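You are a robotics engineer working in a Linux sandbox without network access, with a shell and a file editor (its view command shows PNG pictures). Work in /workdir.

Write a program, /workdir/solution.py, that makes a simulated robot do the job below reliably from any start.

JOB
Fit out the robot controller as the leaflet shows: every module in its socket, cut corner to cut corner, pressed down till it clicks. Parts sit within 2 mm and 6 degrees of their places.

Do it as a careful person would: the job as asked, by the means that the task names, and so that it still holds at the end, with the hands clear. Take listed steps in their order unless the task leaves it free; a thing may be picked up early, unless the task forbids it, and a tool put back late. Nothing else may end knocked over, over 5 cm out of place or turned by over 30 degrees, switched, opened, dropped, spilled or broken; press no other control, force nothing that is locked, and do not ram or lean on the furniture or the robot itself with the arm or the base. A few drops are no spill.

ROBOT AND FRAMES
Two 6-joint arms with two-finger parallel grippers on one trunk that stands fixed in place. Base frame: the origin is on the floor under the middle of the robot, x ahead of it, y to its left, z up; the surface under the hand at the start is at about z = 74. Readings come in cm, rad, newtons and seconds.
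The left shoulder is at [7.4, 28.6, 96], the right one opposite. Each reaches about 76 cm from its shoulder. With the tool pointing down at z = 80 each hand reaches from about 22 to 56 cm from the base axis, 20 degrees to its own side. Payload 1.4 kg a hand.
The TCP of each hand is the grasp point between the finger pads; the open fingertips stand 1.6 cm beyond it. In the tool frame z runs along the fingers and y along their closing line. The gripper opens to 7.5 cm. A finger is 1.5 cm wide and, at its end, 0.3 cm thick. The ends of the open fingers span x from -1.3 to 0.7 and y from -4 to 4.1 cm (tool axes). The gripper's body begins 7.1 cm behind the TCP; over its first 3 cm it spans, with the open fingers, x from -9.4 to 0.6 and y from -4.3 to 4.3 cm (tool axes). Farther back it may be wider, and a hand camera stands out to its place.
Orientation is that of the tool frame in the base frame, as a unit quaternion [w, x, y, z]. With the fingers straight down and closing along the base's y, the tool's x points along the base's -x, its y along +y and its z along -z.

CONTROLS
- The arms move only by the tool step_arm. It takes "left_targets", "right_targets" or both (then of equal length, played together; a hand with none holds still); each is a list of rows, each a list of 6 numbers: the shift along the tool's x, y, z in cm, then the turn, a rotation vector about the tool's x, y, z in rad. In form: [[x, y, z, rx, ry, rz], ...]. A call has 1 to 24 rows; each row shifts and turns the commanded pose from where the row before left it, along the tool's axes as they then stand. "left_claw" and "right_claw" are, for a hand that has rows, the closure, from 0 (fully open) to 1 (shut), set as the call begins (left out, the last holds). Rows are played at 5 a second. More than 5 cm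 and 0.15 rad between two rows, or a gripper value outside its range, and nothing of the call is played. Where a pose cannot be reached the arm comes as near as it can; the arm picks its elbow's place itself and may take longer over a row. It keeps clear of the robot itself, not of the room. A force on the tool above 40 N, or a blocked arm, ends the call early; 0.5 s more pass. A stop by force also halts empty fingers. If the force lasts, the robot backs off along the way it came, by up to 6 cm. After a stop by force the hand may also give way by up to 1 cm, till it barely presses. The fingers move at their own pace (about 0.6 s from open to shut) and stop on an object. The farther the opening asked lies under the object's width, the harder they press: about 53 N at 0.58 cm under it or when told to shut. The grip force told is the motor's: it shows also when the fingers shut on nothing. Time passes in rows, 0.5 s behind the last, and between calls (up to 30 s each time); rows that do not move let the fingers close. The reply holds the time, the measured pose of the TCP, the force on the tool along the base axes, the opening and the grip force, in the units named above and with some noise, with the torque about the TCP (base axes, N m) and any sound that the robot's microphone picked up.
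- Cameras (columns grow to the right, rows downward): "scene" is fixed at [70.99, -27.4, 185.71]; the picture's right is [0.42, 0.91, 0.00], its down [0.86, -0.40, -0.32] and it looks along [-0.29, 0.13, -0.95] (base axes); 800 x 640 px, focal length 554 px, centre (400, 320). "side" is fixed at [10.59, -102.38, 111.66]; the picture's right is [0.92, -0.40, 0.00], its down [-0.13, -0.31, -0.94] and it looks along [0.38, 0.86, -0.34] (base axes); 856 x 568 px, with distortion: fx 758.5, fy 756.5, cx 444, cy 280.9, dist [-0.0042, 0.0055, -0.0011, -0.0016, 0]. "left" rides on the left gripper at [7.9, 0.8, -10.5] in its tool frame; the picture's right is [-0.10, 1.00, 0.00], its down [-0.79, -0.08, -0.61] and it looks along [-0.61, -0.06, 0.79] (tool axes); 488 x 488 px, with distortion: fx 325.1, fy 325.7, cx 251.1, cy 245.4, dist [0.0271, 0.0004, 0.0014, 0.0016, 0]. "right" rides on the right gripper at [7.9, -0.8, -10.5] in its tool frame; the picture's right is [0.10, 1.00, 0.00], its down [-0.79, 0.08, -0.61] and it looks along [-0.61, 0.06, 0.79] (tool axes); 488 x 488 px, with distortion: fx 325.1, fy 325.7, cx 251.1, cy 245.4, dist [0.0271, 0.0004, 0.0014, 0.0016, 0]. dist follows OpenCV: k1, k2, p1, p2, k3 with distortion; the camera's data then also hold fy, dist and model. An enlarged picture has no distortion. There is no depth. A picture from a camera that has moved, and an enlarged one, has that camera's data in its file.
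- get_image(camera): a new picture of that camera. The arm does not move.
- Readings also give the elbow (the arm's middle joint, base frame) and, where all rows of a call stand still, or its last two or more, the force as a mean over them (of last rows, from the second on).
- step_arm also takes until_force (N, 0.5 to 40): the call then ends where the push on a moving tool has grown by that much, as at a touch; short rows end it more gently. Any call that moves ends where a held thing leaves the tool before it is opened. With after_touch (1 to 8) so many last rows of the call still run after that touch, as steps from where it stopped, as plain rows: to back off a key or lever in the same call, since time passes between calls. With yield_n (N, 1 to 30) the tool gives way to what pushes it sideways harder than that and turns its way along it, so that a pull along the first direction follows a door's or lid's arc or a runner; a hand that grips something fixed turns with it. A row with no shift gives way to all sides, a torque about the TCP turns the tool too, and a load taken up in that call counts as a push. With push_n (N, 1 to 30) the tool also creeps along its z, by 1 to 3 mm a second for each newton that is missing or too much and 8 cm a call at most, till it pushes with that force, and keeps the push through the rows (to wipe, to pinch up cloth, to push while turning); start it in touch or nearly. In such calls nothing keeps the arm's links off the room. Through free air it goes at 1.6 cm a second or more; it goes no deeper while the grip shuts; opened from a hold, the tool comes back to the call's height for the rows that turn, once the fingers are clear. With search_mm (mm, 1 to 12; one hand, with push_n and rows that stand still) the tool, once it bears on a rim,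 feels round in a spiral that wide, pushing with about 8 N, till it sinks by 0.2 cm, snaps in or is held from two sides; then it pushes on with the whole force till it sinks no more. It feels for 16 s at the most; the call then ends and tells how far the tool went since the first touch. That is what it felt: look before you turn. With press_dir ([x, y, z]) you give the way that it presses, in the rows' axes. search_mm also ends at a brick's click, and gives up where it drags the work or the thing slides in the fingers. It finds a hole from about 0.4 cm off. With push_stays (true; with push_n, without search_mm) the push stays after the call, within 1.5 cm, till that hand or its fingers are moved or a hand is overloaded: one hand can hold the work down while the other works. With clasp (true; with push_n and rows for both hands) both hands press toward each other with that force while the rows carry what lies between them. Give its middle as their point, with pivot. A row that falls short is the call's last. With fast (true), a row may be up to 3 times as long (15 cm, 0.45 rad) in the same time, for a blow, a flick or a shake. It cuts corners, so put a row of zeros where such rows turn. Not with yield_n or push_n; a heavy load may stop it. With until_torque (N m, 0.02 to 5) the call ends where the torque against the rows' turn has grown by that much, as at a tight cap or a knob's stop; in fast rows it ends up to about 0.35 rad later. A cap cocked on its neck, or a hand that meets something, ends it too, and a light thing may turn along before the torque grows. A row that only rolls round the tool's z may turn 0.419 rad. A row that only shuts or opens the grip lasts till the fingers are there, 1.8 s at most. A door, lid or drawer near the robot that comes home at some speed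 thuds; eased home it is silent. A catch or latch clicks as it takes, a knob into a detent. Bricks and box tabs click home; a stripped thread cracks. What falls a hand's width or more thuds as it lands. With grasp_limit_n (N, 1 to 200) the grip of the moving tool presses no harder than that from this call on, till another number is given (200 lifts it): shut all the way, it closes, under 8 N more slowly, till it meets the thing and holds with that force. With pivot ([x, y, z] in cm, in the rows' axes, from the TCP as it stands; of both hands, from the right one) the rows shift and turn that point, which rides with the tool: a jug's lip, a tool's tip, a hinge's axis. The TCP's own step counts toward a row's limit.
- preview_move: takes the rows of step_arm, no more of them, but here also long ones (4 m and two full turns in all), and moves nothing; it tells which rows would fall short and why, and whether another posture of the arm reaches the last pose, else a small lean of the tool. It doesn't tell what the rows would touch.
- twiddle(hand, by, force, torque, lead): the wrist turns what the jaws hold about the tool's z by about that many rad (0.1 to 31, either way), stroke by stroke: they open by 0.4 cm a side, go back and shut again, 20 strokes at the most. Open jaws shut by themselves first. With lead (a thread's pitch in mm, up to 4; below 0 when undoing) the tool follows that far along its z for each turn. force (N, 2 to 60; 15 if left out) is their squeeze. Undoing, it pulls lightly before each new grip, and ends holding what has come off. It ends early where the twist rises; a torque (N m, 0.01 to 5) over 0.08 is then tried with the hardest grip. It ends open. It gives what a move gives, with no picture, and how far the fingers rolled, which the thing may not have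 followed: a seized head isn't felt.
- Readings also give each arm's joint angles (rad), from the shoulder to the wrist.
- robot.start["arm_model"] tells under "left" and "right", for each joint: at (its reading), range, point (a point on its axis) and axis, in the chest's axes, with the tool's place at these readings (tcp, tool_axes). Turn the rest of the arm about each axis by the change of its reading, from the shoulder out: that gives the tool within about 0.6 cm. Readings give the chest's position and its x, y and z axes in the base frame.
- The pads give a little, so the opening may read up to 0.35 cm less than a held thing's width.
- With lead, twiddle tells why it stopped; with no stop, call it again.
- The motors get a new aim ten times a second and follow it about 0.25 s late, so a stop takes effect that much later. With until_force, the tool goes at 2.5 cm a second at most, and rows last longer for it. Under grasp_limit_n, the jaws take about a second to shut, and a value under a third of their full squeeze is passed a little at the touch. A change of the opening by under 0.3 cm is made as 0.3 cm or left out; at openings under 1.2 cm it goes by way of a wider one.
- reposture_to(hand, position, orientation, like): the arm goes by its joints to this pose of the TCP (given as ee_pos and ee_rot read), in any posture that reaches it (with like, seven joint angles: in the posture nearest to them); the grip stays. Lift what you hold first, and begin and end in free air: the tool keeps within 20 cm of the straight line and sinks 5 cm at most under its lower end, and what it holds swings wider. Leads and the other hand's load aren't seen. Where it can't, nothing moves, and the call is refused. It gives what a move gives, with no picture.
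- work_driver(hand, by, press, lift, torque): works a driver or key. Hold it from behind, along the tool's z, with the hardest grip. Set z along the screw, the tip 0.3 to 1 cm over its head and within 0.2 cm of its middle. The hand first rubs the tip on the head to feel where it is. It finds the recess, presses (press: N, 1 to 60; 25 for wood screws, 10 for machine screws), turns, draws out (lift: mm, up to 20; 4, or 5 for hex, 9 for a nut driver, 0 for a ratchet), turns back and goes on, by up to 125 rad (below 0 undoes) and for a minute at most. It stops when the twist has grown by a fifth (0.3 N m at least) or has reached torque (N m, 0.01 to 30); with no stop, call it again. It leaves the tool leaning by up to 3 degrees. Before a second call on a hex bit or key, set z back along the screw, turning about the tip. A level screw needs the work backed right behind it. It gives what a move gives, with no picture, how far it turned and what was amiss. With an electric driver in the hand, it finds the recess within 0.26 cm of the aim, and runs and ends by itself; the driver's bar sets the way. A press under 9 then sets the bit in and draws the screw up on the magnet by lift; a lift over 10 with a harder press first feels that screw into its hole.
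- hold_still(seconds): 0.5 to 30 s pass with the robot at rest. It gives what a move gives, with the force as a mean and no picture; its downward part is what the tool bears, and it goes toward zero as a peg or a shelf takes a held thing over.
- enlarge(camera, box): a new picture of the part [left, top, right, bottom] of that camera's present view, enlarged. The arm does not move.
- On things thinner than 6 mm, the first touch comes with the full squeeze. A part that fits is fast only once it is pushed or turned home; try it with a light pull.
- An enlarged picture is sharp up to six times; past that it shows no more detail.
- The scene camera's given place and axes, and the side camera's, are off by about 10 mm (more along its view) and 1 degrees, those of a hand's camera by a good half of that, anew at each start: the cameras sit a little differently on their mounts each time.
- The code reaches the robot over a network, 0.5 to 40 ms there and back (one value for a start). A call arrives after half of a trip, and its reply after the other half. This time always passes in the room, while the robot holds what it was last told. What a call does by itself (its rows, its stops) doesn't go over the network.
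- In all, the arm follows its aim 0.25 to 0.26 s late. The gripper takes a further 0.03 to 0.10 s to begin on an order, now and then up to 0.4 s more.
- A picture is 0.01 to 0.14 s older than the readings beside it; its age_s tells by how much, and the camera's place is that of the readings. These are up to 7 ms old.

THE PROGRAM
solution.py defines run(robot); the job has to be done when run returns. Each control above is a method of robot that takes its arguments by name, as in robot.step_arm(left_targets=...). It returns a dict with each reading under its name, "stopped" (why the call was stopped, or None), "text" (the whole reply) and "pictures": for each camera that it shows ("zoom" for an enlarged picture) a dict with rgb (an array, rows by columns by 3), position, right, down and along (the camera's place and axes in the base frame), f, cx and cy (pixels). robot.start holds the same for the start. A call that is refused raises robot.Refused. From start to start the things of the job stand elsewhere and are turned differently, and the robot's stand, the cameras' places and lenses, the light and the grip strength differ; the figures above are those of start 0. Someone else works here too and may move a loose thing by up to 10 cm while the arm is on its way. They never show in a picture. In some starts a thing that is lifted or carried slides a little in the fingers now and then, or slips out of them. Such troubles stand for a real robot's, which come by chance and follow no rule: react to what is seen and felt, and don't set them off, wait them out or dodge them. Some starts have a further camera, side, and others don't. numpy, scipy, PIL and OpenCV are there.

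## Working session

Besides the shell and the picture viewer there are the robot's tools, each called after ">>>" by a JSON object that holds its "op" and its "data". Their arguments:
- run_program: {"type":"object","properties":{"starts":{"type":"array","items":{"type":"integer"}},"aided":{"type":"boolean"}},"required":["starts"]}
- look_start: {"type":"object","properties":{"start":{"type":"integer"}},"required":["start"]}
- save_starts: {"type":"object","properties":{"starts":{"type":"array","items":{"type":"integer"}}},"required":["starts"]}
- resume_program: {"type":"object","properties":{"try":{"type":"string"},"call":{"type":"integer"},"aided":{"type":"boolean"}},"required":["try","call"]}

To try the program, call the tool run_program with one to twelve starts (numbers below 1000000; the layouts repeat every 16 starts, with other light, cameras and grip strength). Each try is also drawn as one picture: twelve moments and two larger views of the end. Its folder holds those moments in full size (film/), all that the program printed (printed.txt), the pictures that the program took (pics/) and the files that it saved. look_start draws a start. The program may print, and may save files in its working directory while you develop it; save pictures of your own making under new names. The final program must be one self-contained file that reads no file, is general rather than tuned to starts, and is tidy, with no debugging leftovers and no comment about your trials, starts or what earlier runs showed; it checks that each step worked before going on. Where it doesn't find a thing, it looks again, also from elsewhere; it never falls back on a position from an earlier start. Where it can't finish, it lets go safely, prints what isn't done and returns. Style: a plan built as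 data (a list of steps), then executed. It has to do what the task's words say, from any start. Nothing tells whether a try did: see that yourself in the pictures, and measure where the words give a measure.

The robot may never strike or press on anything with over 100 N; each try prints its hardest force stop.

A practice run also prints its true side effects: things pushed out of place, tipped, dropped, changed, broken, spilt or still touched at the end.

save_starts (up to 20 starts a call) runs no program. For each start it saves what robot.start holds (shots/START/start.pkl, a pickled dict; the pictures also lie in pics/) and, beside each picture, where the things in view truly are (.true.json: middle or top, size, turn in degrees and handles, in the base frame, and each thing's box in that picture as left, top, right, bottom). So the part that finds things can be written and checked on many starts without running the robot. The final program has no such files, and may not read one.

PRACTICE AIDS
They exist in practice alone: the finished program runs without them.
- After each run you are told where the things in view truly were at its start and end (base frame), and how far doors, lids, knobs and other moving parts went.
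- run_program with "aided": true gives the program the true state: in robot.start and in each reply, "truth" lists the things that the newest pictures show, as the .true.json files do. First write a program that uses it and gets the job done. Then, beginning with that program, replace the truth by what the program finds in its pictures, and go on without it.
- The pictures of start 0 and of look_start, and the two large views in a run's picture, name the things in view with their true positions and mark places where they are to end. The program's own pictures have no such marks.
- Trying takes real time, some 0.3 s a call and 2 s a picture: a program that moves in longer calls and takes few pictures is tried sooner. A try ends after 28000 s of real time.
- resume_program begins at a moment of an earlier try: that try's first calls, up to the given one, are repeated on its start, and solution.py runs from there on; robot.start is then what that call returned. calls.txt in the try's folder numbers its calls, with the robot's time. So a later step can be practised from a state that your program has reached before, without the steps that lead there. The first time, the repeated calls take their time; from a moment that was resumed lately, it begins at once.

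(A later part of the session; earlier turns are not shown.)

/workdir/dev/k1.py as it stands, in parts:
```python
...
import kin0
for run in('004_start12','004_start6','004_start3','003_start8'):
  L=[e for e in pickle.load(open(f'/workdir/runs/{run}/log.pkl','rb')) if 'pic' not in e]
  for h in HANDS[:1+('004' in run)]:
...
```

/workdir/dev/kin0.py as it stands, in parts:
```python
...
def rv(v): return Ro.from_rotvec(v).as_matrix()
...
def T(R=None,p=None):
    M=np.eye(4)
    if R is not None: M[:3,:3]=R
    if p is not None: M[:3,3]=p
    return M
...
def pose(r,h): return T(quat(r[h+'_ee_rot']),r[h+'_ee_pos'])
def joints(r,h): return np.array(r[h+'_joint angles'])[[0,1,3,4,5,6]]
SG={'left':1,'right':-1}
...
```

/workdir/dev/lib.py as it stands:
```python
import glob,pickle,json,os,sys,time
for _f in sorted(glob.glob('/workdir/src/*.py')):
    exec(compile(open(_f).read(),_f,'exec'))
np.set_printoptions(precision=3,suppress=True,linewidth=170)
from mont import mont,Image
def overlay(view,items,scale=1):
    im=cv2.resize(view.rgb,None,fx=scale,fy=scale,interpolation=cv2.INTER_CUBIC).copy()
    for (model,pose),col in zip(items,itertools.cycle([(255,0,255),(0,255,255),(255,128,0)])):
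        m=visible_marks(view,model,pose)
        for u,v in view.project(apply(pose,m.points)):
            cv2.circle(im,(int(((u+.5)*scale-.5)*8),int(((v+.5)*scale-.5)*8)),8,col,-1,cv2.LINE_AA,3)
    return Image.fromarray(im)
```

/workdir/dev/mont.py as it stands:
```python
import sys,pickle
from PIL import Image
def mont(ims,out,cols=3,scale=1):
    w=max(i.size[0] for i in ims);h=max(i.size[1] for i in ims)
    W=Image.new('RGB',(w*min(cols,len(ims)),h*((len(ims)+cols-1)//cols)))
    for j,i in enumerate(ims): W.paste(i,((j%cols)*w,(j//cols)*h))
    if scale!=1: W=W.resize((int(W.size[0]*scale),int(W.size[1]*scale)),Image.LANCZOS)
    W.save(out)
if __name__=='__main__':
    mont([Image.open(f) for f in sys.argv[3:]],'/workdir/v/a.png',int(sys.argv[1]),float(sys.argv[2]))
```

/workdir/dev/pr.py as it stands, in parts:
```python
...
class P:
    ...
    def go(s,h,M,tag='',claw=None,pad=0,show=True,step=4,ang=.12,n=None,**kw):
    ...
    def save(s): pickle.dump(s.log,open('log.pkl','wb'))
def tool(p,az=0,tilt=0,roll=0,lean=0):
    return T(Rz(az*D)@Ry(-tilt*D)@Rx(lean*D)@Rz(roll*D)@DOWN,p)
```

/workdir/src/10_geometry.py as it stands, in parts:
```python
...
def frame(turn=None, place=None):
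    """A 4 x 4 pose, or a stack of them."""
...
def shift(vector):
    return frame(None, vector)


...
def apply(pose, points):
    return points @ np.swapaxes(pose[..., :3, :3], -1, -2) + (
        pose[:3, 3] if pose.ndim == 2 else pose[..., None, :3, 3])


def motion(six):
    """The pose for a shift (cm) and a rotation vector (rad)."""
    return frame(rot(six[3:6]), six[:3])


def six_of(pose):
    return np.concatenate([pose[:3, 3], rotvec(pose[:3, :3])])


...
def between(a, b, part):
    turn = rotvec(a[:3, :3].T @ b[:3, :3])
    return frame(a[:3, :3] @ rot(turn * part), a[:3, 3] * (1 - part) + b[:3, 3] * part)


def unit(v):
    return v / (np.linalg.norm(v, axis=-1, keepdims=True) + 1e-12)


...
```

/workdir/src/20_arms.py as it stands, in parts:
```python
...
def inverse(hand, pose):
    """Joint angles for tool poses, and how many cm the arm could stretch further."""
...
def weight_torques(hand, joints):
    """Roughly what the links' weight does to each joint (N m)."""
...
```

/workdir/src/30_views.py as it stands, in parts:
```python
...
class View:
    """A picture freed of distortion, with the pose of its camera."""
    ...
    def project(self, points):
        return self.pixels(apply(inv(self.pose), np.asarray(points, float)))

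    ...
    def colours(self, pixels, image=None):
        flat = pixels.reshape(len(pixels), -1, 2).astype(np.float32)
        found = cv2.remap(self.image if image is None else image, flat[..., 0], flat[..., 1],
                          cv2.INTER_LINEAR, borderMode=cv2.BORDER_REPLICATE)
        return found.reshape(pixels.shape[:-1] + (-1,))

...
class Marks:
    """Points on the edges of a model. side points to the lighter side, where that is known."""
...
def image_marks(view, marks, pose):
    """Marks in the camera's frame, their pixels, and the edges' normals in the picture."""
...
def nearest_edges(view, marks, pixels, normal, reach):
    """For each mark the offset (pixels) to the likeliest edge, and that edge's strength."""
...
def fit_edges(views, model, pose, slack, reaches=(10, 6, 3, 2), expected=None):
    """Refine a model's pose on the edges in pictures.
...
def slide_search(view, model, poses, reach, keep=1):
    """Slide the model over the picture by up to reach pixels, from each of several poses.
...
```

View /workdir/v/a.png

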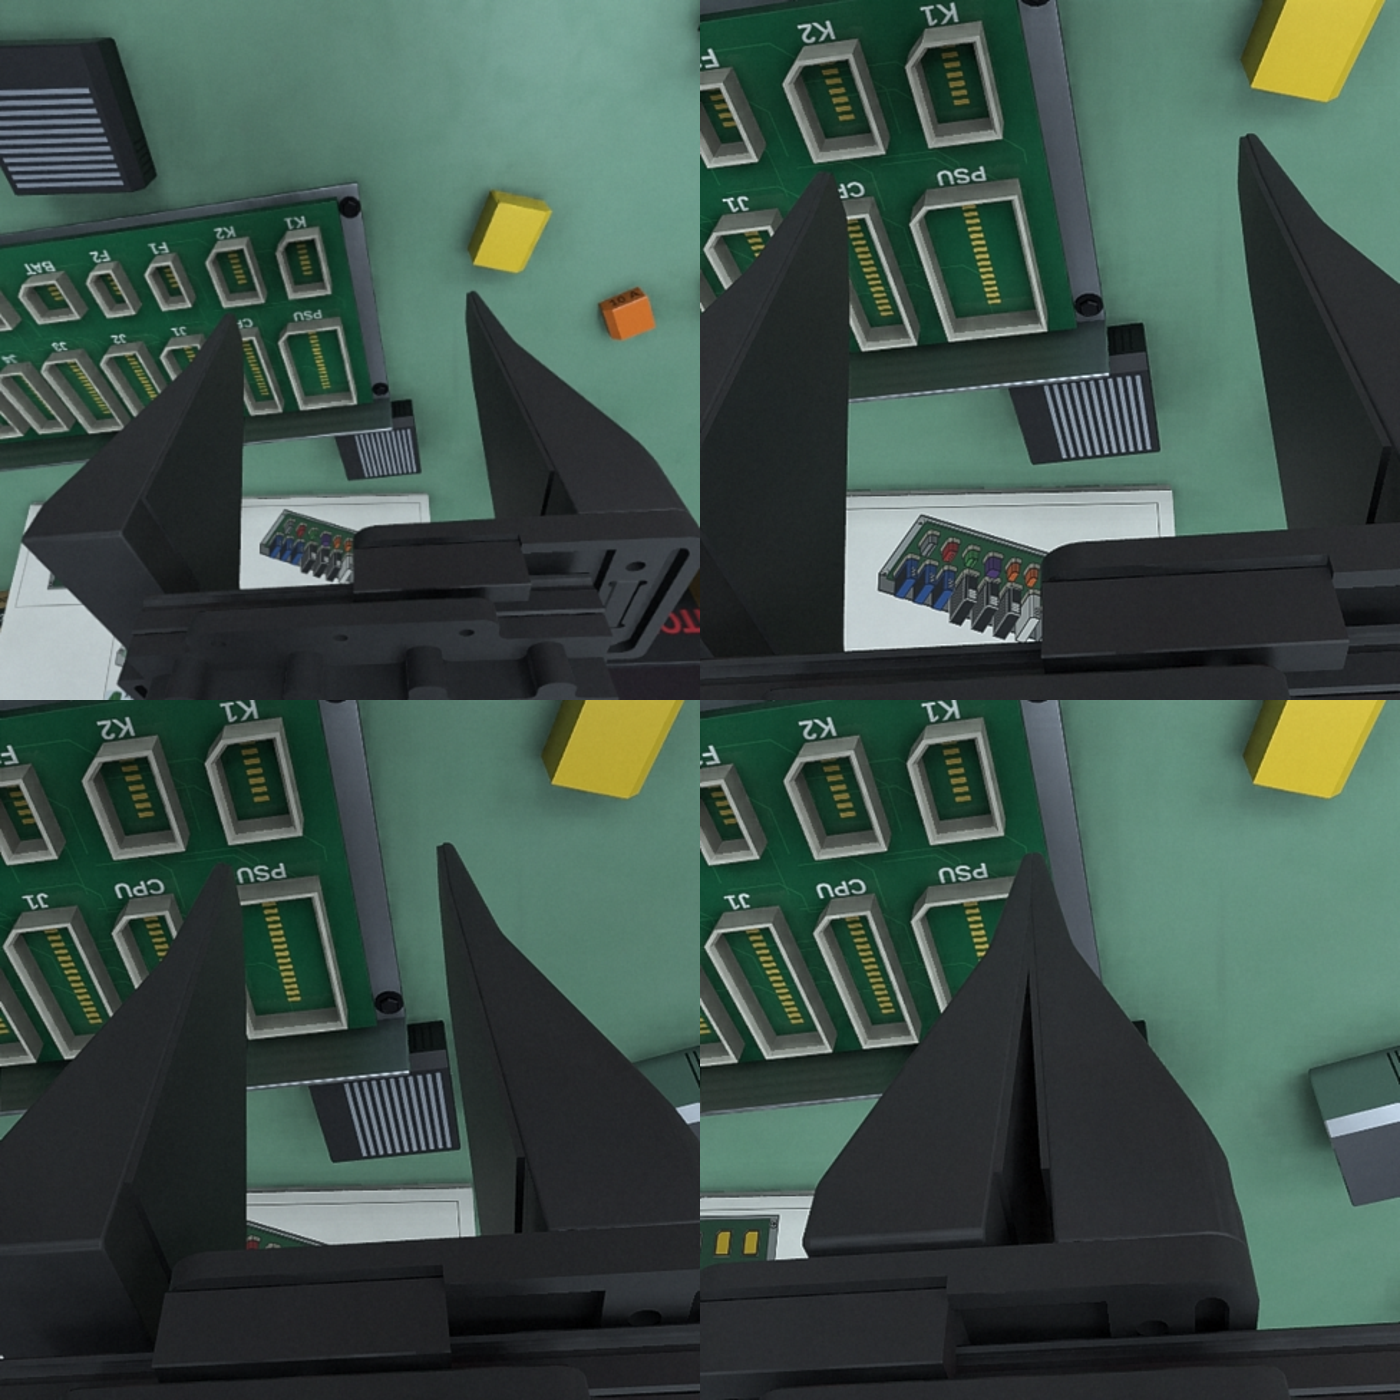

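```bash
cd /workdir/dev && cat > f2.py <<'E'
from lib import *
from scipy.spatial.transform import Rotation as Ro
def tp(r,h):
    q=r[h+'_ee_rot'];return frame(Ro.from_quat([*q[1:],q[0]]).as_matrix(),r[h+'_ee_pos'])
ZO=np.array([1.6,1.2,.6,0,-.6,-1.2,-1.8,-2.4,-3,-3.6,-4.2]);TO=np.interp(-ZO,[-1.6,0,1,2,3,4,5.5],[.2,.45,.68,1,1.4,1.85,2.45])
ZF=np.array([1.6,1.2,.6,0,-1,-2,-3,-4]);XF=np.interp(-ZF,[-1.6,-.1,1.1,2.3,3.5,4.3],[-.6,-1.7,-2.6,-3.6,-4.6,-5.6])
class FM:
    def __init__(s,op,x):
        to=x[:len(ZO)];xf=x[len(ZO):len(ZO)+len(ZF)];L=[]
        for g in(1,-1):
            y=g*op/2
            o=[np.array([.7,y+g*t,z]) for t,z in zip(to,ZO)];f=[np.array([a,y,z]) for a,z in zip(xf,ZF)]
            L+=[(a,b,g*EY,1) for a,b in zip(o,o[1:])]+[(a,b,-g*EY,1) for a,b in zip(f,f[1:])]
            L+=[(np.array([.7,y,1.6]),f[0],-g*EY,1),(np.array([.7,y+g*.02,1.6]),np.array([.7,y+g*.18,1.6]),EZ,4)]
        P=[]
        for i,(a,b,sd,w) in enumerate(L):
            for t in((.5,) if w>1 else(.2,.5,.8)): P.append((a+(b-a)*t,unit(b-a),sd,w,i))
        s.m=Marks(*map(np.array,zip(*P)))
    def marks(s,e,f): return s.m
x=np.r_[TO,XF];D=[]
for st in range(16):
    d=pickle.load(open(f'/workdir/shots/{st}/start.pkl','rb'))
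    for h in HANDS:
        v=View(d['pictures'][h]);v.pose=inv(tp(d,h))@v.pose;D.append(dict(st=st,h=h,v=v,op=7.5))
for d in D:
    M=FM(7.5,x);v=d['v'];ax=unit(np.array([.7,0,1.6])-v.pose[:3,3])
    c=slide_search(v,M,[shift(ax*k) for k in np.arange(-2,2.01,.25)],45)
    r=fit_edges([v],M,c[0][1],[1,1,1,.012,.012,.012],(6,4,3,2));d['p']=r.pose;d['s']=r.support
print(np.array([d['s'] for d in D]))
for it in range(5):
    good=[d for d in D if d['s']>np.median([d['s'] for d in D])*.8];M=FM(7.5,x);obs=[]
    for d in good:
        seen,px,n=image_marks(d['v'],M.m,d['p']);o,s=nearest_edges(d['v'],M.m,px,n,3);obs.append((px+n*o[:,None],n,np.clip((s-.03)/.1,0,1)*np.sqrt(M.m.weights)))
    def res(z):
        xx=z[:len(x)];m=FM(7.5,xx).m;out=[(xx-np.r_[TO,XF])/np.r_[[.03],[.3]*(len(ZO)-1),[.2],[.6]*(len(ZF)-1)]]
        for i,(d,(p,n,w)) in enumerate(zip(good,obs)):
            s6=z[len(x)+6*i:][:6];P=motion(s6)
            out+=[w*np.sum((d['v'].project(apply(P,m.points))-p)*n,1)/.4,six_of(inv(d['v'].pose)@inv(P)@d['v'].pose)/[.5,.5,.8,.01,.01,.01]]
        return np.concatenate(out)
    z=np.r_[x,np.concatenate([six_of(d['p']) for d in good])];s=least_squares(res,z,loss='soft_l1',max_nfev=6);x=s.x[:len(x)]
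    for i,d in enumerate(good): d['p']=motion(s.x[len(x)+6*i:][:6])
    M=FM(7.5,x)
    for d in D:
        r=fit_edges([d['v']],M,d['p'],[1,1,1,.012,.012,.012],(4,3,2),np.eye(4));d['p']=r.pose;d['s']=r.support
    print(it,len(good),np.mean([d['s'] for d in D]))
print(x[:len(ZO)],x[len(ZO):])
E=np.array([six_of(inv(d['v'].pose)@inv(d['p'])@d['v'].pose) for d in D])/[1,1,1,DEG,DEG,DEG]
for d,e in zip(D,E): print(d['st'],d['h'][0],round(d['s'],2),e)
g=np.array([d['s'] for d in D])>.6;print(E[g].mean(0),E[g].std(0))
mont([overlay(d['v'],[(M,d['p'])],2).crop((150,300,850,800)) for d in D[:6]],'/workdir/v/a.png',2,1);pickle.dump(x,open('fx.pkl','wb'))
E
time python3 f2.py
```

```text
[0.799 0.762 0.717 0.756 0.783 0.768 0.797 0.726 0.739 0.746 0.759 0.793 0.776 0.783 0.776 0.767 0.723 0.807 0.745 0.771 0.715 0.679 0.784 0.713 0.803 0.755 0.759 0.771
 0.744 0.742 0.781 0.752]
0 32 0.8046548028180247
1 31 0.8120814154728263
2 30 0.7505954644947403
3 29 0.8031332250552567
4 29 0.8084338755059397
[0.184 0.276 0.372 0.459 0.553 0.642 0.857 1.093 1.322 1.555 1.798] [-0.451 -0.82  -1.413 -1.912 -2.593 -3.294 -3.926 -5.03 ]
0 l 0.87 [-0.108 -0.227 -0.349  1.177 -0.239  0.019]
0 r 0.84 [-0.215 -0.451  0.538  1.353  0.11   0.046]
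1 l 0.73 [ 0.236  0.248 -0.558  1.006  0.109  0.392]
1 r 0.87 [-0.007  0.389  0.497  0.994 -0.1    0.131]
2 l 0.9 [-0.332  0.241  1.11   1.008 -0.159 -0.375]
2 r 0.85 [-0.367  0.297 -0.158  0.937 -0.007 -0.23 ]
3 l 0.86 [ 0.637  0.708  0.204  1.359 -0.069  0.217]
3 r 0.66 [ 1.116 -0.432 -0.55   0.698  0.096 -0.312]
4 l 0.78 [-0.292  0.333 -0.548  0.828 -0.158 -0.361]
4 r 0.76 [-0.034  0.476 -0.757  0.98   0.041 -0.134]
5 l 0.84 [ 0.142  0.608  0.119  1.121 -0.088 -0.196]
5 r 0.87 [-0.392  0.484 -0.109  0.866 -0.158 -0.196]
6 l 0.88 [ 0.407  0.878  1.274  1.489  0.006 -0.078]
6 r 0.87 [-0.054 -0.245  0.357  1.022  0.286  0.212]
7 l 0.83 [ 0.265  0.478 -0.011  0.991 -0.214 -0.205]
7 r 0.81 [ 0.654 -0.03   0.394  1.362  0.112  0.182]
8 l 0.75 [ 0.405  0.224 -0.817  0.967 -0.024  0.338]
8 r 0.9 [0.197 0.055 0.719 1.273 0.075 0.196]
9 l 0.86 [-0.311 -0.348  0.779  1.46  -0.045  0.201]
9 r 0.85 [ 0.187  0.696 -1.045  1.092  0.054 -0.12 ]
10 l 0.81 [-0.535 -0.238  0.956  1.207 -0.098 -0.366]
10 r 0.66 [0.225 0.239 0.091 0.777 0.044 0.151]
11 l 0.85 [-0.074  0.539 -0.444  1.062 -0.235 -0.146]
11 r 0.73 [ 0.462  0.444  0.472  1.045  0.015 -0.156]
12 l 0.88 [-0.332  0.503 -0.326  1.468 -0.135  0.248]
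12 r 0.73 [ 0.133  0.1    0.579  0.989 -0.136 -0.244]
13 l 0.77 [-0.092  0.062  0.37   1.109 -0.142  0.297]
13 r 0.86 [-0.249  0.634  0.402  0.867  0.139 -0.07 ]
14 l 0.79 [-0.048  0.196  0.267  1.258  0.13   0.554]
14 r 0.71 [-0.34   0.038 -1.078  0.71   0.082  0.255]
15 l 0.85 [-0.337  0.641  0.469  1.262 -0.406 -0.4  ]
15 r 0.65 [0.249 0.225 0.185 0.785 0.084 0.01 ]
[ 0.037  0.243  0.095  1.079 -0.032 -0.004] [0.365 0.347 0.601 0.218 0.142 0.251]
real	0m17.679s
user	0m21.219s
sys	0m0.188s
```

View /workdir/v/a.png

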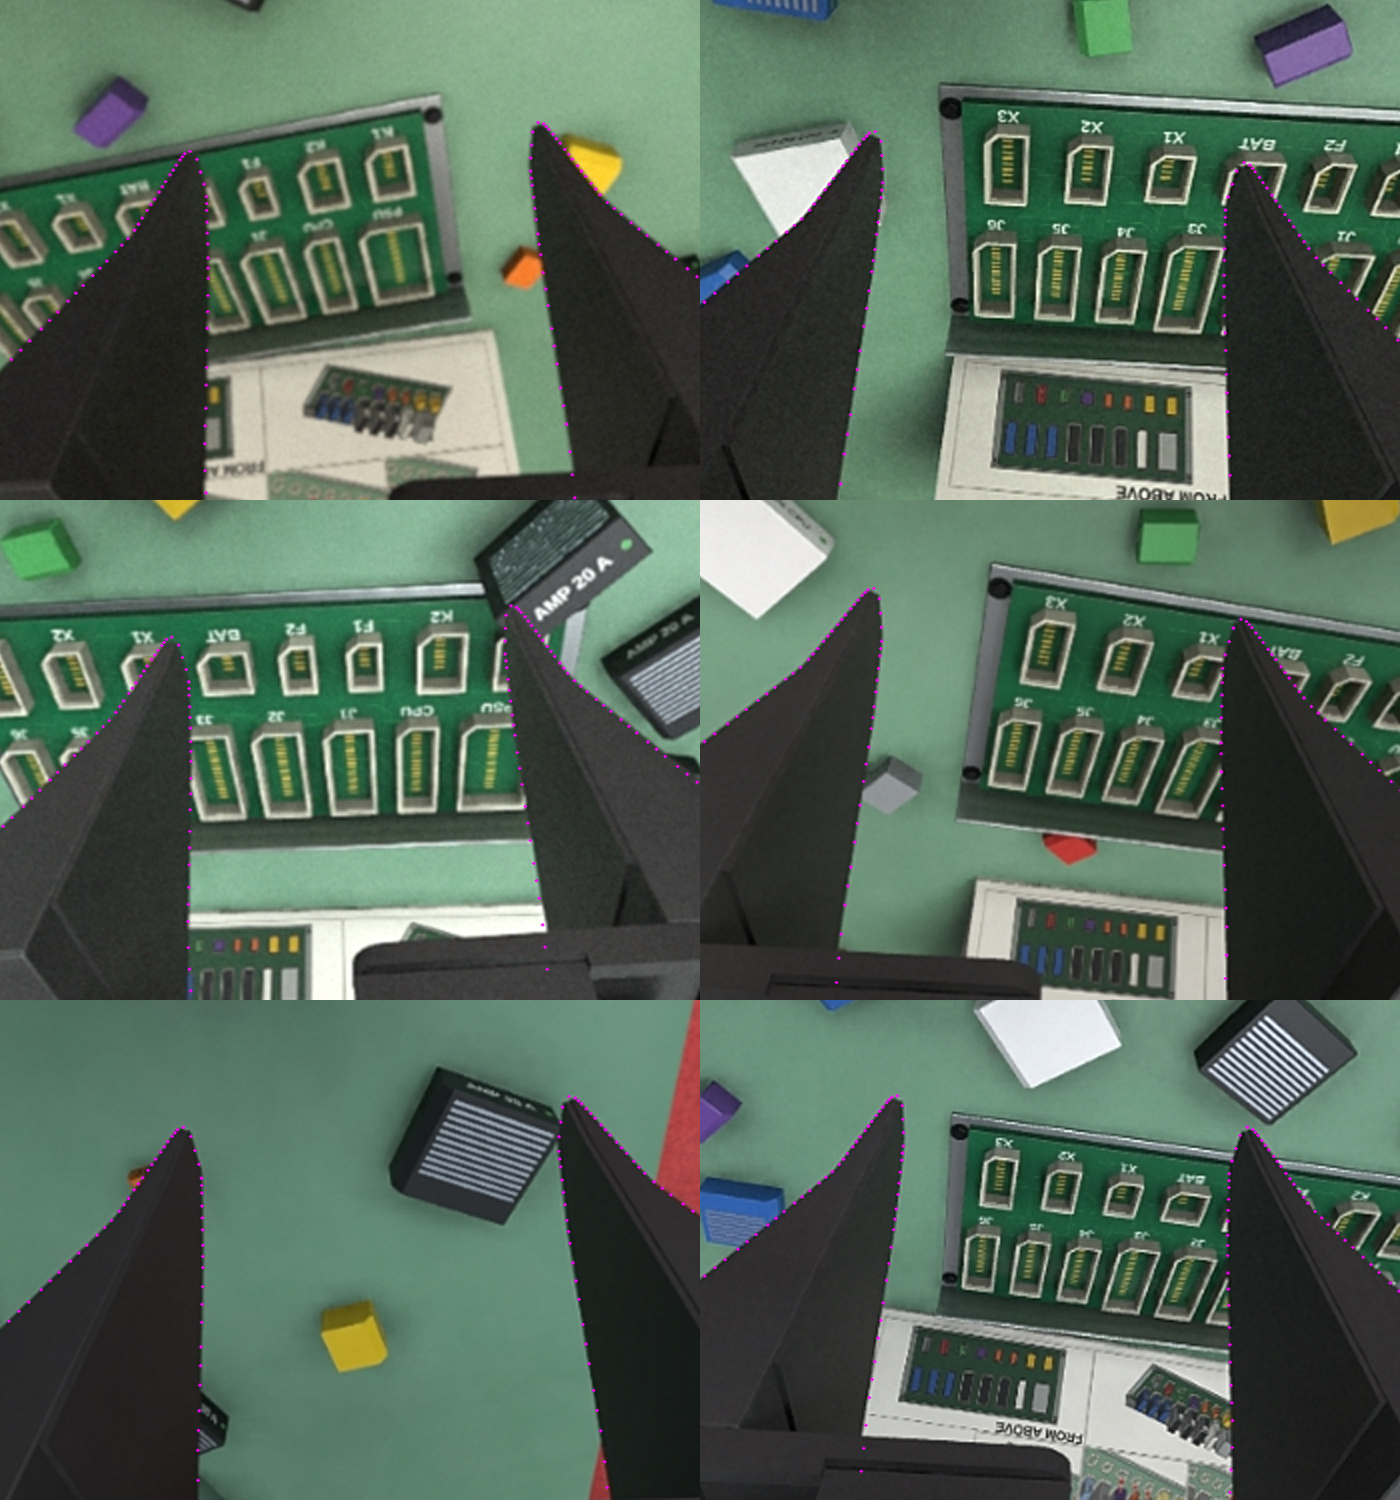

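```bash
cd /workdir/dev && sed -i 's|        return np.concatenate(out)|        out.append(np.mean(out[2::2],0)*100)\n        return np.concatenate(out)|; s|loss=.soft_l1.,max_nfev=6|loss="linear",max_nfev=6|; s|^for d,e in zip(D,E).*||; s|r=fit_edges(\[d\[.v.\]\],M,d\[.p.\],\[1,1,1,.012,.012,.012\],(4,3,2),np.eye(4))|r=fit_edges([d["v"]],M,d["p"],[1,1,1,.006,.006,.006],(3,2,2),np.eye(4))|; s|obs.append((px+n\*o\[:,None\],n,np.clip((s-.03)/.1,0,1)|obs.append((px+n*o[:,None],n,np.clip((s-.03)/.1,0,1)/np.sqrt(1+(o/1.)**2)|' f2.py && time python3 f2.py
```

```text
[0.799 0.762 0.717 0.756 0.783 0.768 0.797 0.726 0.739 0.746 0.759 0.793 0.776 0.783 0.776 0.767 0.723 0.807 0.745 0.771 0.715 0.679 0.784 0.713 0.803 0.755 0.759 0.771
 0.744 0.742 0.781 0.752]
0 32 0.8766236085253509
1 32 0.8976658604160276
2 32 0.8987781975474204
3 32 0.8986540717435773
4 32 0.8988841185314819
[0.237 0.335 0.436 0.547 0.648 0.785 1.047 1.298 1.549 1.802 2.053] [-0.36  -0.746 -1.288 -1.77  -2.405 -3.052 -3.681 -4.462]
[ 0.031 -0.097  0.031  0.02  -0.003 -0.04 ] [0.384 0.35  0.603 0.174 0.091 0.242]
real	0m26.031s
user	0m30.927s
sys	0m0.148s
```

```bash
cd /workdir/dev && cat > d1.py <<'E'
from lib import *
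from scipy.spatial.transform import Rotation as Ro
import matplotlib; matplotlib.use('Agg'); import matplotlib.pyplot as plt
def tp(r,h):
    q=r[h+'_ee_rot'];return frame(Ro.from_quat([*q[1:],q[0]]).as_matrix(),r[h+'_ee_pos'])
fig,ax=plt.subplots(4,6,figsize=(18,10));row=0
for run in('004_start12','004_start6','004_start3','003_start8'):
    L=pickle.load(open(f'/workdir/runs/{run}/log.pkl','rb'))
    for h,c in zip(HANDS,'br'):
        R=[e for e in L if 'pic' not in e and h+'_ee_pos' in e and 'cmd' in e];X=[]
        for a,b in zip(R,R[1:]):
            if np.allclose(a['cmd'][h],b['cmd'][h]):continue
            qa=inverse(h,a['cmd'][h])[0];qb,sp=inverse(h,b['cmd'][h]);qm=inverse(h,between(b['cmd'][h],a['cmd'][h],.1))[0]
            q=np.array(b[h+'_joint angles'])[[0,1,3,4,5,6]]
            if sp>.5:X.append((qb-q,(qb-qm)*10,weight_torques(h,q)))
        if not X: continue
        X=np.array(X)
        for j in range(6):
            ax[row,j].scatter(np.tanh(X[:,1,j]/.1),X[:,0,j]/DEG,c=c,s=12);ax[row,j].set_ylim(-1.5,1.5);ax[row,j].grid(True)
    row+=1
plt.tight_layout();plt.savefig('/workdir/v/a.png',dpi=80)
print(R[3]['text'])
E
python3 d1.py
```

```text
Traceback (most recent call last):
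  File "/workdir/dev/d1.py", line 3, in <module>
    import matplotlib; matplotlib.use('Agg'); import matplotlib.pyplot as plt
    ^^^^^^^^^^^^^^^^^
ModuleNotFoundError: No module named 'matplotlib'
```

View /workdir/v/a.png

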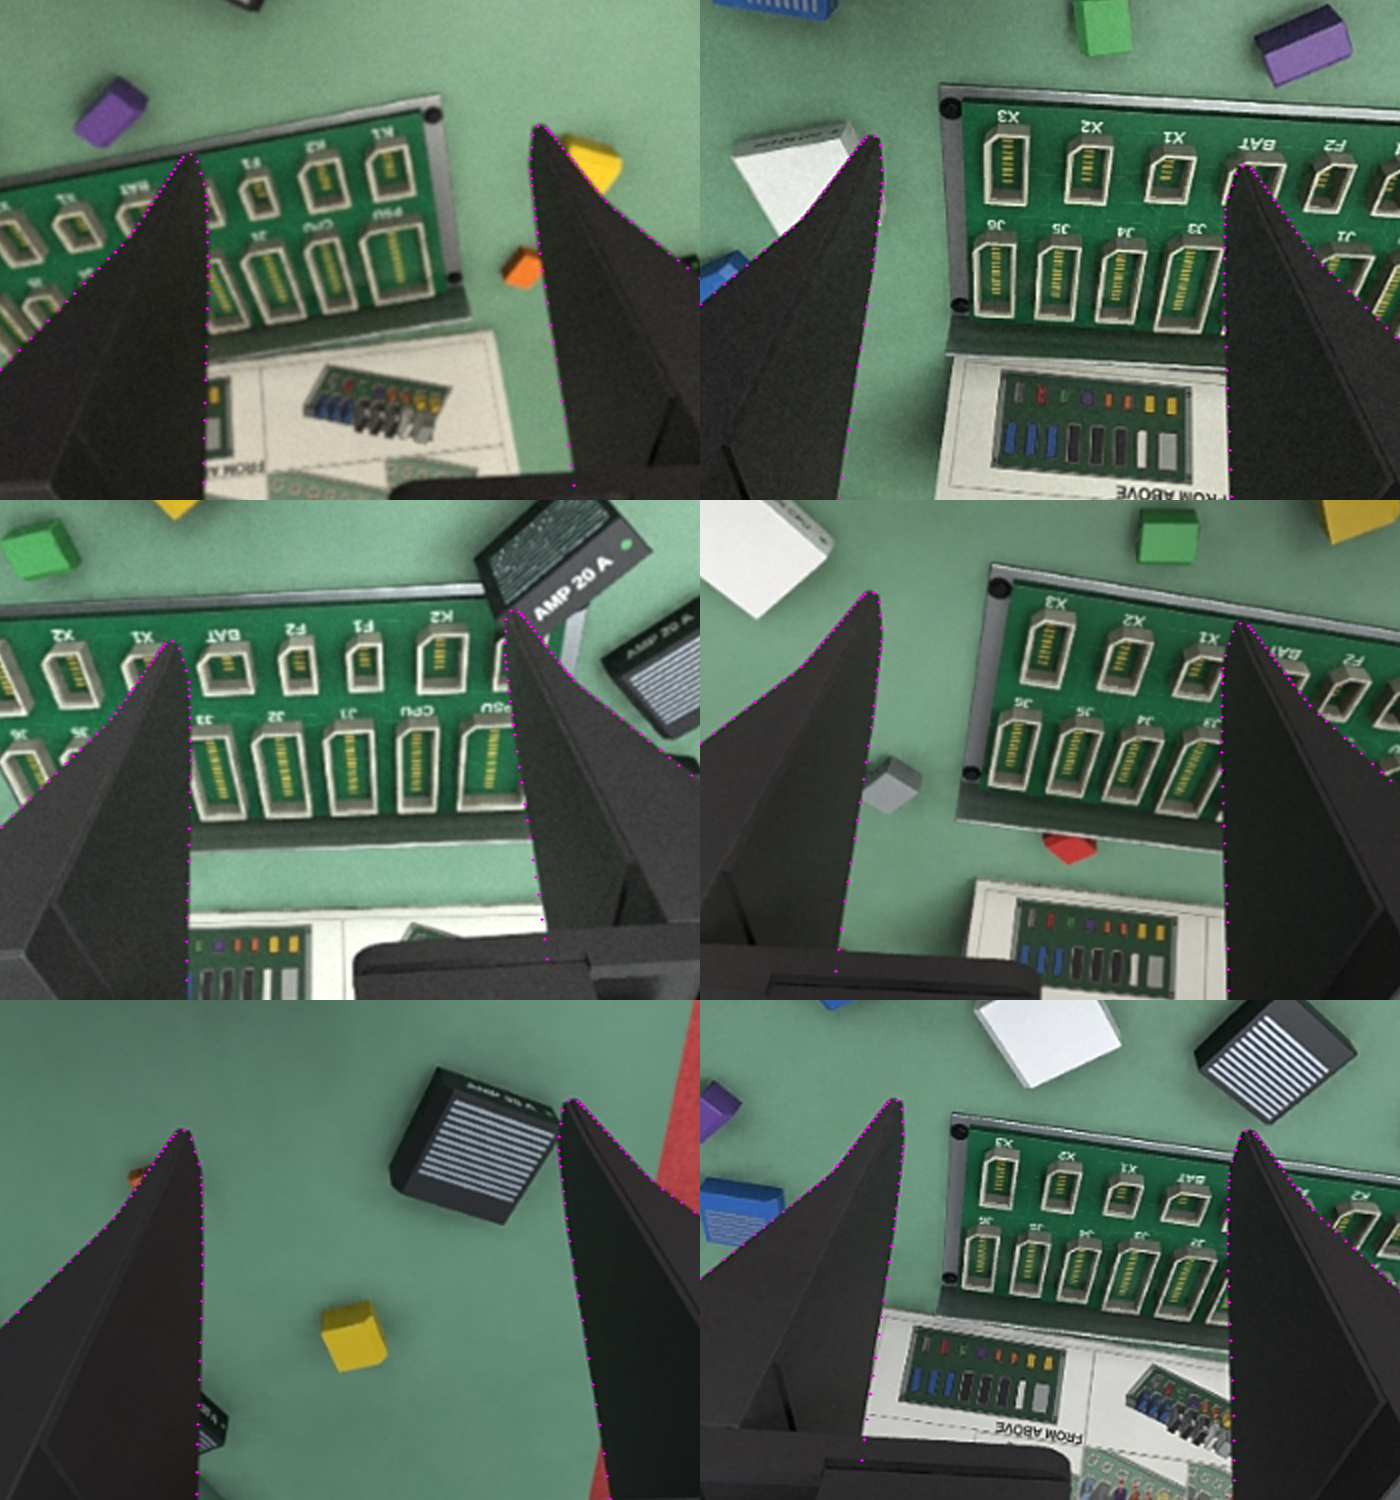

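```bash
cd /workdir/dev && cat > d1.py <<'E'
from lib import *
for run in('004_start12','004_start6','004_start3'):
    L=pickle.load(open(f'/workdir/runs/{run}/log.pkl','rb'))
    for h,c in zip(HANDS,'br'):
        R=[e for e in L if 'pic' not in e and h+'_ee_pos' in e and 'cmd' in e];X=[]
        for a,b in zip(R,R[1:]):
            if np.allclose(a['cmd'][h],b['cmd'][h]):continue
            qa=inverse(h,a['cmd'][h])[0];qb,sp=inverse(h,b['cmd'][h]);qm=inverse(h,between(b['cmd'][h],a['cmd'][h],.1))[0]
            q=np.array(b[h+'_joint angles'])[[0,1,3,4,5,6]]
            if sp>.5 and np.abs(qb-q).max()<.03:X.append((qb-q,(qb-qm)*10,weight_torques(h,q)))
        X=np.array(X);o=[]
        for j in range(6):
            m=np.abs(X[:,1,j])>.02
            A=np.c_[np.sign(X[m,1,j]),np.ones(m.sum())];y=X[m,0,j]/DEG;s=np.linalg.lstsq(A,y,rcond=None)[0];o.append((*s,(y-A@s).std()))
        print(run,h,len(X));print(np.array(o).T)
print(R[3]['text'])
E
python3 d1.py
```

```text
004_start12 left 96
[[ 0.09   0.312  0.104  0.069  0.183  0.177]
 [ 0.019  0.047  0.122 -0.236  0.053  0.009]
 [ 0.12   0.206  0.451  0.346  0.165  0.152]]
004_start12 right 81
[[ 0.021  0.374  0.176  0.152  0.154  0.074]
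 [ 0.071 -0.043 -0.311  0.392  0.18  -0.003]
 [ 0.305  0.225  0.463  0.375  0.154  0.272]]
004_start6 left 93
[[ 0.076  0.359  0.293  0.184  0.099  0.137]
 [ 0.068  0.035 -0.027 -0.149  0.006 -0.184]
 [ 0.128  0.242  0.502  0.39   0.134  0.166]]
004_start6 right 92
[[ 0.093  0.328  0.221  0.233  0.169  0.138]
 [-0.002 -0.072 -0.188  0.097  0.033  0.046]
 [ 0.121  0.32   0.453  0.321  0.184  0.187]]
004_start3 left 94
[[ 0.09   0.309  0.19   0.113  0.129  0.122]
 [ 0.282  0.112 -0.204  0.067  0.285 -0.149]
 [ 0.17   0.193  0.312  0.286  0.166  0.226]]
004_start3 right 92
[[ 0.063  0.33   0.158  0.122  0.122  0.082]
 [ 0.051  0.107 -0.369  0.315 -0.111 -0.015]
 [ 0.136  0.245  0.373  0.279  0.127  0.167]]
clock: 10.5
left_ee_pos: [45.73, 9.64, 85.84]
left_ee_rot: [-0.028, -0.352, 0.917, -0.183]
left_contact_force: [-1.0, 0.3, -0.3]
left_mean force: [-2.38, 0.61, -0.1]
left_ft_torque: [-0.01, 0.0, -0.03]
left_opening: 7.51
left_grip_force: 0.0
left_joint angles: [0.272, 0.668, 0.0, 1.501, 0.791, 1.243, 1.037]
left_elbow: [23.69, 25.08, 116.69]
right_ee_pos: [25.92, -48.17, 100.06]
right_ee_rot: [-0.002, 0.002, 1.0, -0.004]
right_contact_force: [-0.4, 0.3, -0.4]
right_mean force: [-0.47, 0.58, -0.22]
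right_ft_torque: [-0.02, 0.04, -0.04]
right_opening: 7.51
right_grip_force: 0.1
right_joint angles: [-0.637, 0.12, 0.0, 1.618, 1.403, 1.58, -0.635]
right_elbow: [10.08, -33.1, 122.21]
left joints allow a turn about the tool's z of: [3.142, -0.873]
chest position: [-0.0, 0.02, 95.99]
chest axes: [[1.0, 0.0, 0.0], [0.0, 1.0, 0.0], [0.0, 0.0, 1.0]]
```

```bash
cd /workdir
cat > solution.py <<'E'
import sys; sys.path.insert(0,'/workdir/dev')
from pr import *
def run(robot):
    p=P(robot);sys.stdout=open('out.txt','w');g=np.random.default_rng(1)
    try:
        p.go('right',tool([25,-48,100]),'park')
        for k in range(10):
            M=tool([g.uniform(40,54),g.uniform(5,35),92],az=g.uniform(-30,10),tilt=g.uniform(10,35),roll=g.uniform(-30,30))
            p.go('left',M,'big')
            p.go('left',M,'hold');p.go('left',M,'hold',pad=2)
            M=T(None,[0,0,-3])@M;p.go('left',M,'down',step=1)
            p.go('left',M,'hold')
            for i in range(8):
                M=T(None,g.normal(size=3)*(.1,.3)[k%2])@M@T(rv(g.normal(size=3)*.004));p.go('left',M,'small')
            M=T(None,[0,0,-3])@M;p.go('left',M,'down',step=.5)
            p.go('left',M,'hold')
    finally: p.save();sys.stdout.flush()
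E
```

```text
(no output)
```

>>> {"op": "run_program", "data": {"starts": [12]}}

```text
start 12: the program ran to its end; ended at 141 s after 151 calls; force stops 0; side effects: none; picture: runs/006_start12/film.png
truly, at the start (base frame, cm): power supply middle [46.5, 52.6, 76.0], turned -71.0 degrees; processor module middle [55.3, -23.1, 75.0], turned 35.0 degrees; large amplifier middle [33.4, 9.0, 75.3], turned 58.0 degrees; small amplifier middle [36.7, -2.1, 75.0], turned -6.0 degrees; large amplifier middle [61.5, 35.6, 75.3], turned -154.0 degrees; small amplifier middle [37.9, -20.7, 75.0], turned 28.0 degrees; large amplifier middle [57.2, 49.3, 75.3], turned 168.0 degrees; small amplifier middle [76.5, -32.1, 75.0], turned 56.0 degrees; safety relay middle [65.5, 51.8, 75.1], turned -135.0 degrees; fuse carrier middle [52.7, 30.6, 74.7], turned 29.0 degrees; safety relay middle [26.4, 33.7, 75.1], turned -54.0 degrees; fuse carrier middle [44.5, 28.6, 74.7], turned -151.0 degrees; backup battery middle [47.7, -48.1, 75.2], turned 50.0 degrees; green terminal block middle [54.9, -36.3, 74.9], turned -102.0 degrees; red terminal block middle [59.3, -31.6, 74.9], turned 170.0 degrees; grey terminal block middle [41.7, -30.1, 74.9], turned -119.0 degrees
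truly, at the end (base frame, cm): power supply middle [46.5, 52.6, 76.0], turned -71.0 degrees; processor module middle [55.3, -23.1, 75.0], turned 35.0 degrees; large amplifier middle [33.4, 9.0, 75.3], turned 58.0 degrees; small amplifier middle [36.7, -2.1, 75.0], turned -6.0 degrees; large amplifier middle [61.5, 35.6, 75.3], turned -154.0 degrees; small amplifier middle [37.9, -20.7, 75.0], turned 28.0 degrees; large amplifier middle [57.2, 49.3, 75.3], turned 168.0 degrees; small amplifier middle [76.5, -32.1, 75.0], turned 56.0 degrees; safety relay middle [65.5, 51.8, 75.1], turned -135.0 degrees; fuse carrier middle [52.7, 30.6, 74.7], turned 29.0 degrees; safety relay middle [26.4, 33.7, 75.1], turned -54.0 degrees; fuse carrier middle [44.5, 28.6, 74.7], turned -151.0 degrees; backup battery middle [47.7, -48.1, 75.2], turned 50.0 degrees; green terminal block middle [54.9, -36.3, 74.9], turned -102.0 degrees; red terminal block middle [59.3, -31.6, 74.9], turned 170.0 degrees; grey terminal block middle [41.7, -30.1, 74.9], turned -119.0 degrees
```

```bash
cd /workdir/dev && cat > d2.py <<'E'
from lib import *
from kin0 import pose
L=pickle.load(open('/workdir/runs/006_start12/log.pkl','rb'))[1:];h='left';pq=None
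for e in L[:45]:
    qc=inverse(h,e['cmd'][h])[0];m=pose(e,h);q=np.array(e[h+'_joint angles'])[[0,1,3,4,5,6]]
    f=lambda v,n=2:' '.join(f'{x:5.{n}f}' for x in v)
    print(f"{e['tag']:5s} dqc",f(np.clip((qc-pq)/DEG,-9,9)) if pq is not None else '','| lag',f((qc-q)/DEG),'| xyz',f(m[:3,3]-e['cmd'][h][:3,3]));pq=qc
E
python3 d2.py
```

```text
big   dqc  | lag  0.03  0.36 -0.23 -0.19 -0.13  0.06 | xyz -0.19  0.09  0.05
hold  dqc  0.00  0.00  0.00  0.00  0.00  0.00 | lag  0.14  0.36 -0.23 -0.13 -0.13  0.06 | xyz -0.16  0.12  0.08
hold  dqc  0.00  0.00  0.00  0.00  0.00  0.00 | lag  0.14  0.36 -0.23 -0.13 -0.13  0.06 | xyz -0.16  0.12  0.08
down  dqc  0.00  2.17  4.45 -6.62  0.00  0.00 | lag  0.03  0.35  0.04 -0.22 -0.13  0.06 | xyz -0.03  0.12  0.20
hold  dqc  0.00  0.00  0.00  0.00  0.00  0.00 | lag  0.03  0.35  0.04 -0.22 -0.13  0.06 | xyz -0.03  0.11  0.21
small dqc  0.09  0.09 -0.30  0.29  0.02  0.04 | lag  0.06  0.44 -0.26  0.07 -0.11  0.05 | xyz -0.07  0.07  0.12
small dqc  0.21  0.11 -0.12 -0.00  0.27  0.17 | lag  0.27  0.44 -0.38  0.07  0.17  0.22 | xyz -0.12  0.14  0.13
small dqc  0.12 -0.12  0.26 -0.22  0.02 -0.17 | lag  0.16  0.20 -0.13 -0.03  0.19 -0.18 | xyz -0.06  0.06  0.11
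small dqc  0.44  0.20  0.26 -0.68  0.19  0.38 | lag  0.20  0.34  0.25 -0.32  0.26 -0.09 | xyz  0.02  0.06  0.28
small dqc -0.14  0.37 -0.36  0.36  0.29 -0.37 | lag  0.06  0.48 -0.34  0.10  0.04 -0.34 | xyz -0.09  0.03  0.18
small dqc  0.06  0.31 -0.03 -0.26  0.02  0.33 | lag  0.12  0.40 -0.26  0.18  0.05 -0.02 | xyz -0.04  0.07  0.14
small dqc  0.01 -0.06  0.31 -0.25  0.04  0.00 | lag  0.02  0.34 -0.12  0.22  0.09 -0.02 | xyz  0.02  0.06  0.19
small dqc -0.17 -0.23  0.13  0.04 -0.26 -0.29 | lag -0.04  0.11 -0.11  0.26 -0.17 -0.25 | xyz  0.06  0.04  0.09
down  dqc  0.00  2.98  3.60 -6.57  0.00  0.00 | lag -0.04  0.40 -0.01 -0.13 -0.17 -0.25 | xyz  0.03  0.00  0.25
hold  dqc  0.00  0.00  0.00  0.00  0.00  0.00 | lag -0.04  0.40 -0.01 -0.13 -0.17 -0.25 | xyz  0.02  0.00  0.26
big   dqc  9.00 -1.24 -9.00  9.00  9.00  9.00 | lag  0.06  0.47 -0.33  0.26  0.25  0.21 | xyz -0.04  0.00  0.14
hold  dqc  0.00  0.00  0.00  0.00  0.00  0.00 | lag  0.06  0.47 -0.33  0.26  0.25  0.21 | xyz -0.04  0.01  0.15
hold  dqc  0.00  0.00  0.00  0.00  0.00  0.00 | lag  0.06  0.47 -0.33  0.26  0.25  0.21 | xyz -0.04  0.00  0.15
down  dqc  0.00  1.94  4.51 -6.45  0.00  0.00 | lag  0.06  0.40  0.06 -0.05  0.13  0.10 | xyz  0.02 -0.06  0.27
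hold  dqc  0.00  0.00  0.00  0.00  0.00  0.00 | lag  0.06  0.40  0.06 -0.05  0.13  0.10 | xyz  0.01 -0.08  0.28
small dqc  0.50 -0.65  0.91 -0.30  0.37  0.67 | lag  0.15 -0.24  0.40 -0.29  0.33  0.36 | xyz  0.03 -0.02 -0.01
small dqc  0.24 -0.00 -0.03 -0.26  0.33  0.04 | lag  0.27 -0.25  0.25 -0.32  0.43  0.12 | xyz  0.02  0.08 -0.09
small dqc -0.26  0.83 -0.51 -0.51 -0.26 -0.49 | lag  0.02  0.29  0.14 -0.67  0.17 -0.37 | xyz -0.10  0.04  0.19
small dqc  0.60  0.53 -0.76  0.61  0.17  0.59 | lag  0.10  0.31 -0.11 -0.11  0.17 -0.13 | xyz -0.01  0.05  0.14
small dqc  0.89 -0.67  0.33  0.41  0.43  0.78 | lag  0.19 -0.25  0.11 -0.22  0.25 -0.04 | xyz -0.01  0.08 -0.15
small dqc -0.30 -0.21 -0.30  0.36 -0.14 -0.25 | lag  0.12 -0.18 -0.07  0.02  0.11 -0.17 | xyz  0.01  0.04 -0.15
small dqc  0.67  1.31 -1.66  0.38  0.57  0.50 | lag -0.02  0.50 -0.13 -0.00 -0.13  0.10 | xyz  0.00  0.03  0.29
small dqc -0.27 -0.62  0.93 -0.39 -0.44 -0.34 | lag -0.12 -0.12  0.40 -0.39 -0.33 -0.25 | xyz  0.05 -0.03  0.11
down  dqc  0.00  2.56  3.78 -6.33  0.00  0.00 | lag -0.18  0.25  0.34 -0.59 -0.33 -0.30 | xyz -0.00 -0.10  0.35
hold  dqc  0.00  0.00  0.00  0.00  0.00  0.00 | lag -0.18  0.25  0.34 -0.59 -0.33 -0.30 | xyz  0.01 -0.08  0.35
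big   dqc -9.00 -8.02 -6.18  9.00 -9.00 -9.00 | lag -0.20  0.25 -0.23  0.04  0.03 -0.06 | xyz -0.08 -0.11  0.04
hold  dqc  0.00  0.00  0.00  0.00  0.00  0.00 | lag -0.14  0.25 -0.11  0.04 -0.09 -0.06 | xyz -0.07 -0.09  0.09
hold  dqc  0.00  0.00  0.00  0.00  0.00  0.00 | lag -0.14  0.25 -0.11  0.04 -0.09 -0.06 | xyz -0.07 -0.10  0.09
down  dqc  0.00  1.72  4.84 -6.56  0.00  0.00 | lag -0.20  0.37  0.20 -0.33 -0.09 -0.01 | xyz  0.03 -0.10  0.32
hold  dqc  0.00  0.00  0.00  0.00  0.00  0.00 | lag -0.14  0.26  0.20 -0.33 -0.09 -0.01 | xyz  0.04 -0.07  0.29
small dqc  0.02 -0.01 -0.20  0.21  0.00  0.18 | lag -0.18  0.25  0.11 -0.23 -0.09  0.18 | xyz  0.01 -0.07  0.20
small dqc -0.11  0.12 -0.36  0.30 -0.52  0.46 | lag -0.23  0.26 -0.25  0.07 -0.26 -0.06 | xyz -0.04 -0.07  0.09
small dqc -0.28  0.18  0.03 -0.31  0.22 -0.06 | lag -0.22  0.26 -0.10 -0.24  0.01  0.11 | xyz -0.09 -0.16  0.09
small dqc  0.10 -0.17  0.10  0.02  0.13  0.14 | lag -0.01  0.09  0.00 -0.22  0.15  0.31 | xyz -0.04 -0.08  0.05
small dqc -0.08 -0.22  0.53 -0.46 -0.22  0.20 | lag -0.20 -0.02 -0.10  0.12 -0.07  0.10 | xyz  0.03 -0.06 -0.03
small dqc -0.04  0.33 -0.43  0.14 -0.16  0.01 | lag -0.24  0.31 -0.41  0.26 -0.23  0.05 | xyz -0.09 -0.09 -0.02
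small dqc -0.16  0.25 -0.08 -0.09 -0.27  0.07 | lag -0.18  0.16  0.03 -0.24 -0.10  0.30 | xyz -0.04 -0.04  0.04
small dqc  0.10 -0.40  0.16  0.04  0.23  0.61 | lag -0.31 -0.18 -0.10  0.09 -0.04 -0.00 | xyz -0.01 -0.17 -0.13
down  dqc  0.00  2.41  4.08 -6.50  0.00  0.00 | lag -0.08  0.34  0.09 -0.10  0.07 -0.00 | xyz  0.04 -0.07  0.21
hold  dqc  0.00  0.00  0.00  0.00  0.00  0.00 | lag -0.19  0.34 -0.03 -0.10  0.07 -0.00 | xyz  0.04 -0.11  0.21
```

```bash
cd /workdir/dev
cat > c1.py <<'E'
from lib import *
S={};TB=[]
for st in range(16):
    d=pickle.load(open(f'/workdir/shots/{st}/start.pkl','rb'));v=View(d['pictures']['scene']);T=json.load(open(f'/workdir/shots/{st}/pics/000_scene.true.json'))['things']
    g=np.stack(np.meshgrid(np.arange(25,70.),np.arange(-55,55.),[74]),-1).reshape(-1,1,3);c=v.colours(v.project(g)).reshape(-1,3)
    gr=(c[:,1]>c[:,0]*1.1)&(c[:,1]>c[:,2]*1.03)&(c[:,1]>80);tb=np.median(c[gr],0);TB.append(tb)
    for t in T:
        if 'box' not in t: continue
        l,tp,r,b=t['box'];u,w=(l+r)//2,(tp+b)//2;k=max(2,(r-l)//8)
        S.setdefault(t['name'],[]).append((v.image[w-k:w+k+1,u-k:u+k+1].mean((0,1)),tb))
print(np.array(TB).astype(int).tolist())
im=np.zeros((len(S)*40,48*24,3),np.uint8)
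for i,(n,L) in enumerate(S.items()):
    L=np.array(L);lg=np.log(L[:,0]+10)-np.log(L[:,1]+10);f=np.c_[lg[:,0]-lg[:,1],lg[:,2]-lg[:,1],lg.mean(1)]
    print(f'{n:22s}',np.median(L[:,0],0).astype(int),np.percentile(f,[8,50,92],axis=0).T.round(2).tolist())
    for j,c in enumerate(L[:48]): im[i*40:i*40+28,j*24:j*24+23]=c[0];im[i*40+28:i*40+38,j*24:j*24+23]=c[1]
Image.fromarray(im).save('/workdir/v/a.png')
E
python3 c1.py
```

```text
[[110, 141, 115], [85, 118, 97], [85, 116, 105], [89, 123, 104], [113, 142, 112], [96, 128, 108], [119, 157, 138], [113, 148, 129], [88, 115, 95], [107, 146, 130], [112, 153, 127], [94, 124, 104], [87, 120, 104], [93, 126, 108], [93, 133, 121], [94, 123, 104]]
power supply           [228 235 241] [[0.22, 0.24, 0.28], [0.12, 0.17, 0.19], [0.37, 0.59, 0.81]]
processor module       [198 200 203] [[0.24, 0.25, 0.27], [0.16, 0.16, 0.18], [0.48, 0.56, 0.62]]
large amplifier        [157 163 168] [[0.19, 0.23, 0.27], [0.14, 0.19, 0.22], [0.08, 0.32, 0.49]]
small amplifier        [ 93 113 151] [[0.05, 0.12, 0.17], [0.33, 0.4, 0.47], [-0.14, 0.02, 0.19]]
safety relay           [224 195  83] [[0.35, 0.39, 0.42], [-0.83, -0.62, -0.38], [0.12, 0.3, 0.39]]
fuse carrier           [222 140 104] [[0.6, 0.69, 0.82], [-0.38, -0.18, -0.04], [0.07, 0.26, 0.4]]
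backup battery         [ 88  65 128] [[0.47, 0.53, 0.55], [0.66, 0.74, 0.77], [-0.27, -0.17, -0.11]]
green terminal block   [ 71 139  83] [[-0.4, -0.36, -0.23], [-0.37, -0.33, -0.24], [-0.28, -0.14, 0.01]]
red terminal block     [163  56  54] [[1.08, 1.29, 1.37], [0.11, 0.13, 0.14], [-0.45, -0.36, -0.18]]
grey terminal block    [115 123 131] [[0.21, 0.23, 0.24], [0.17, 0.19, 0.2], [0.04, 0.13, 0.15]]
```

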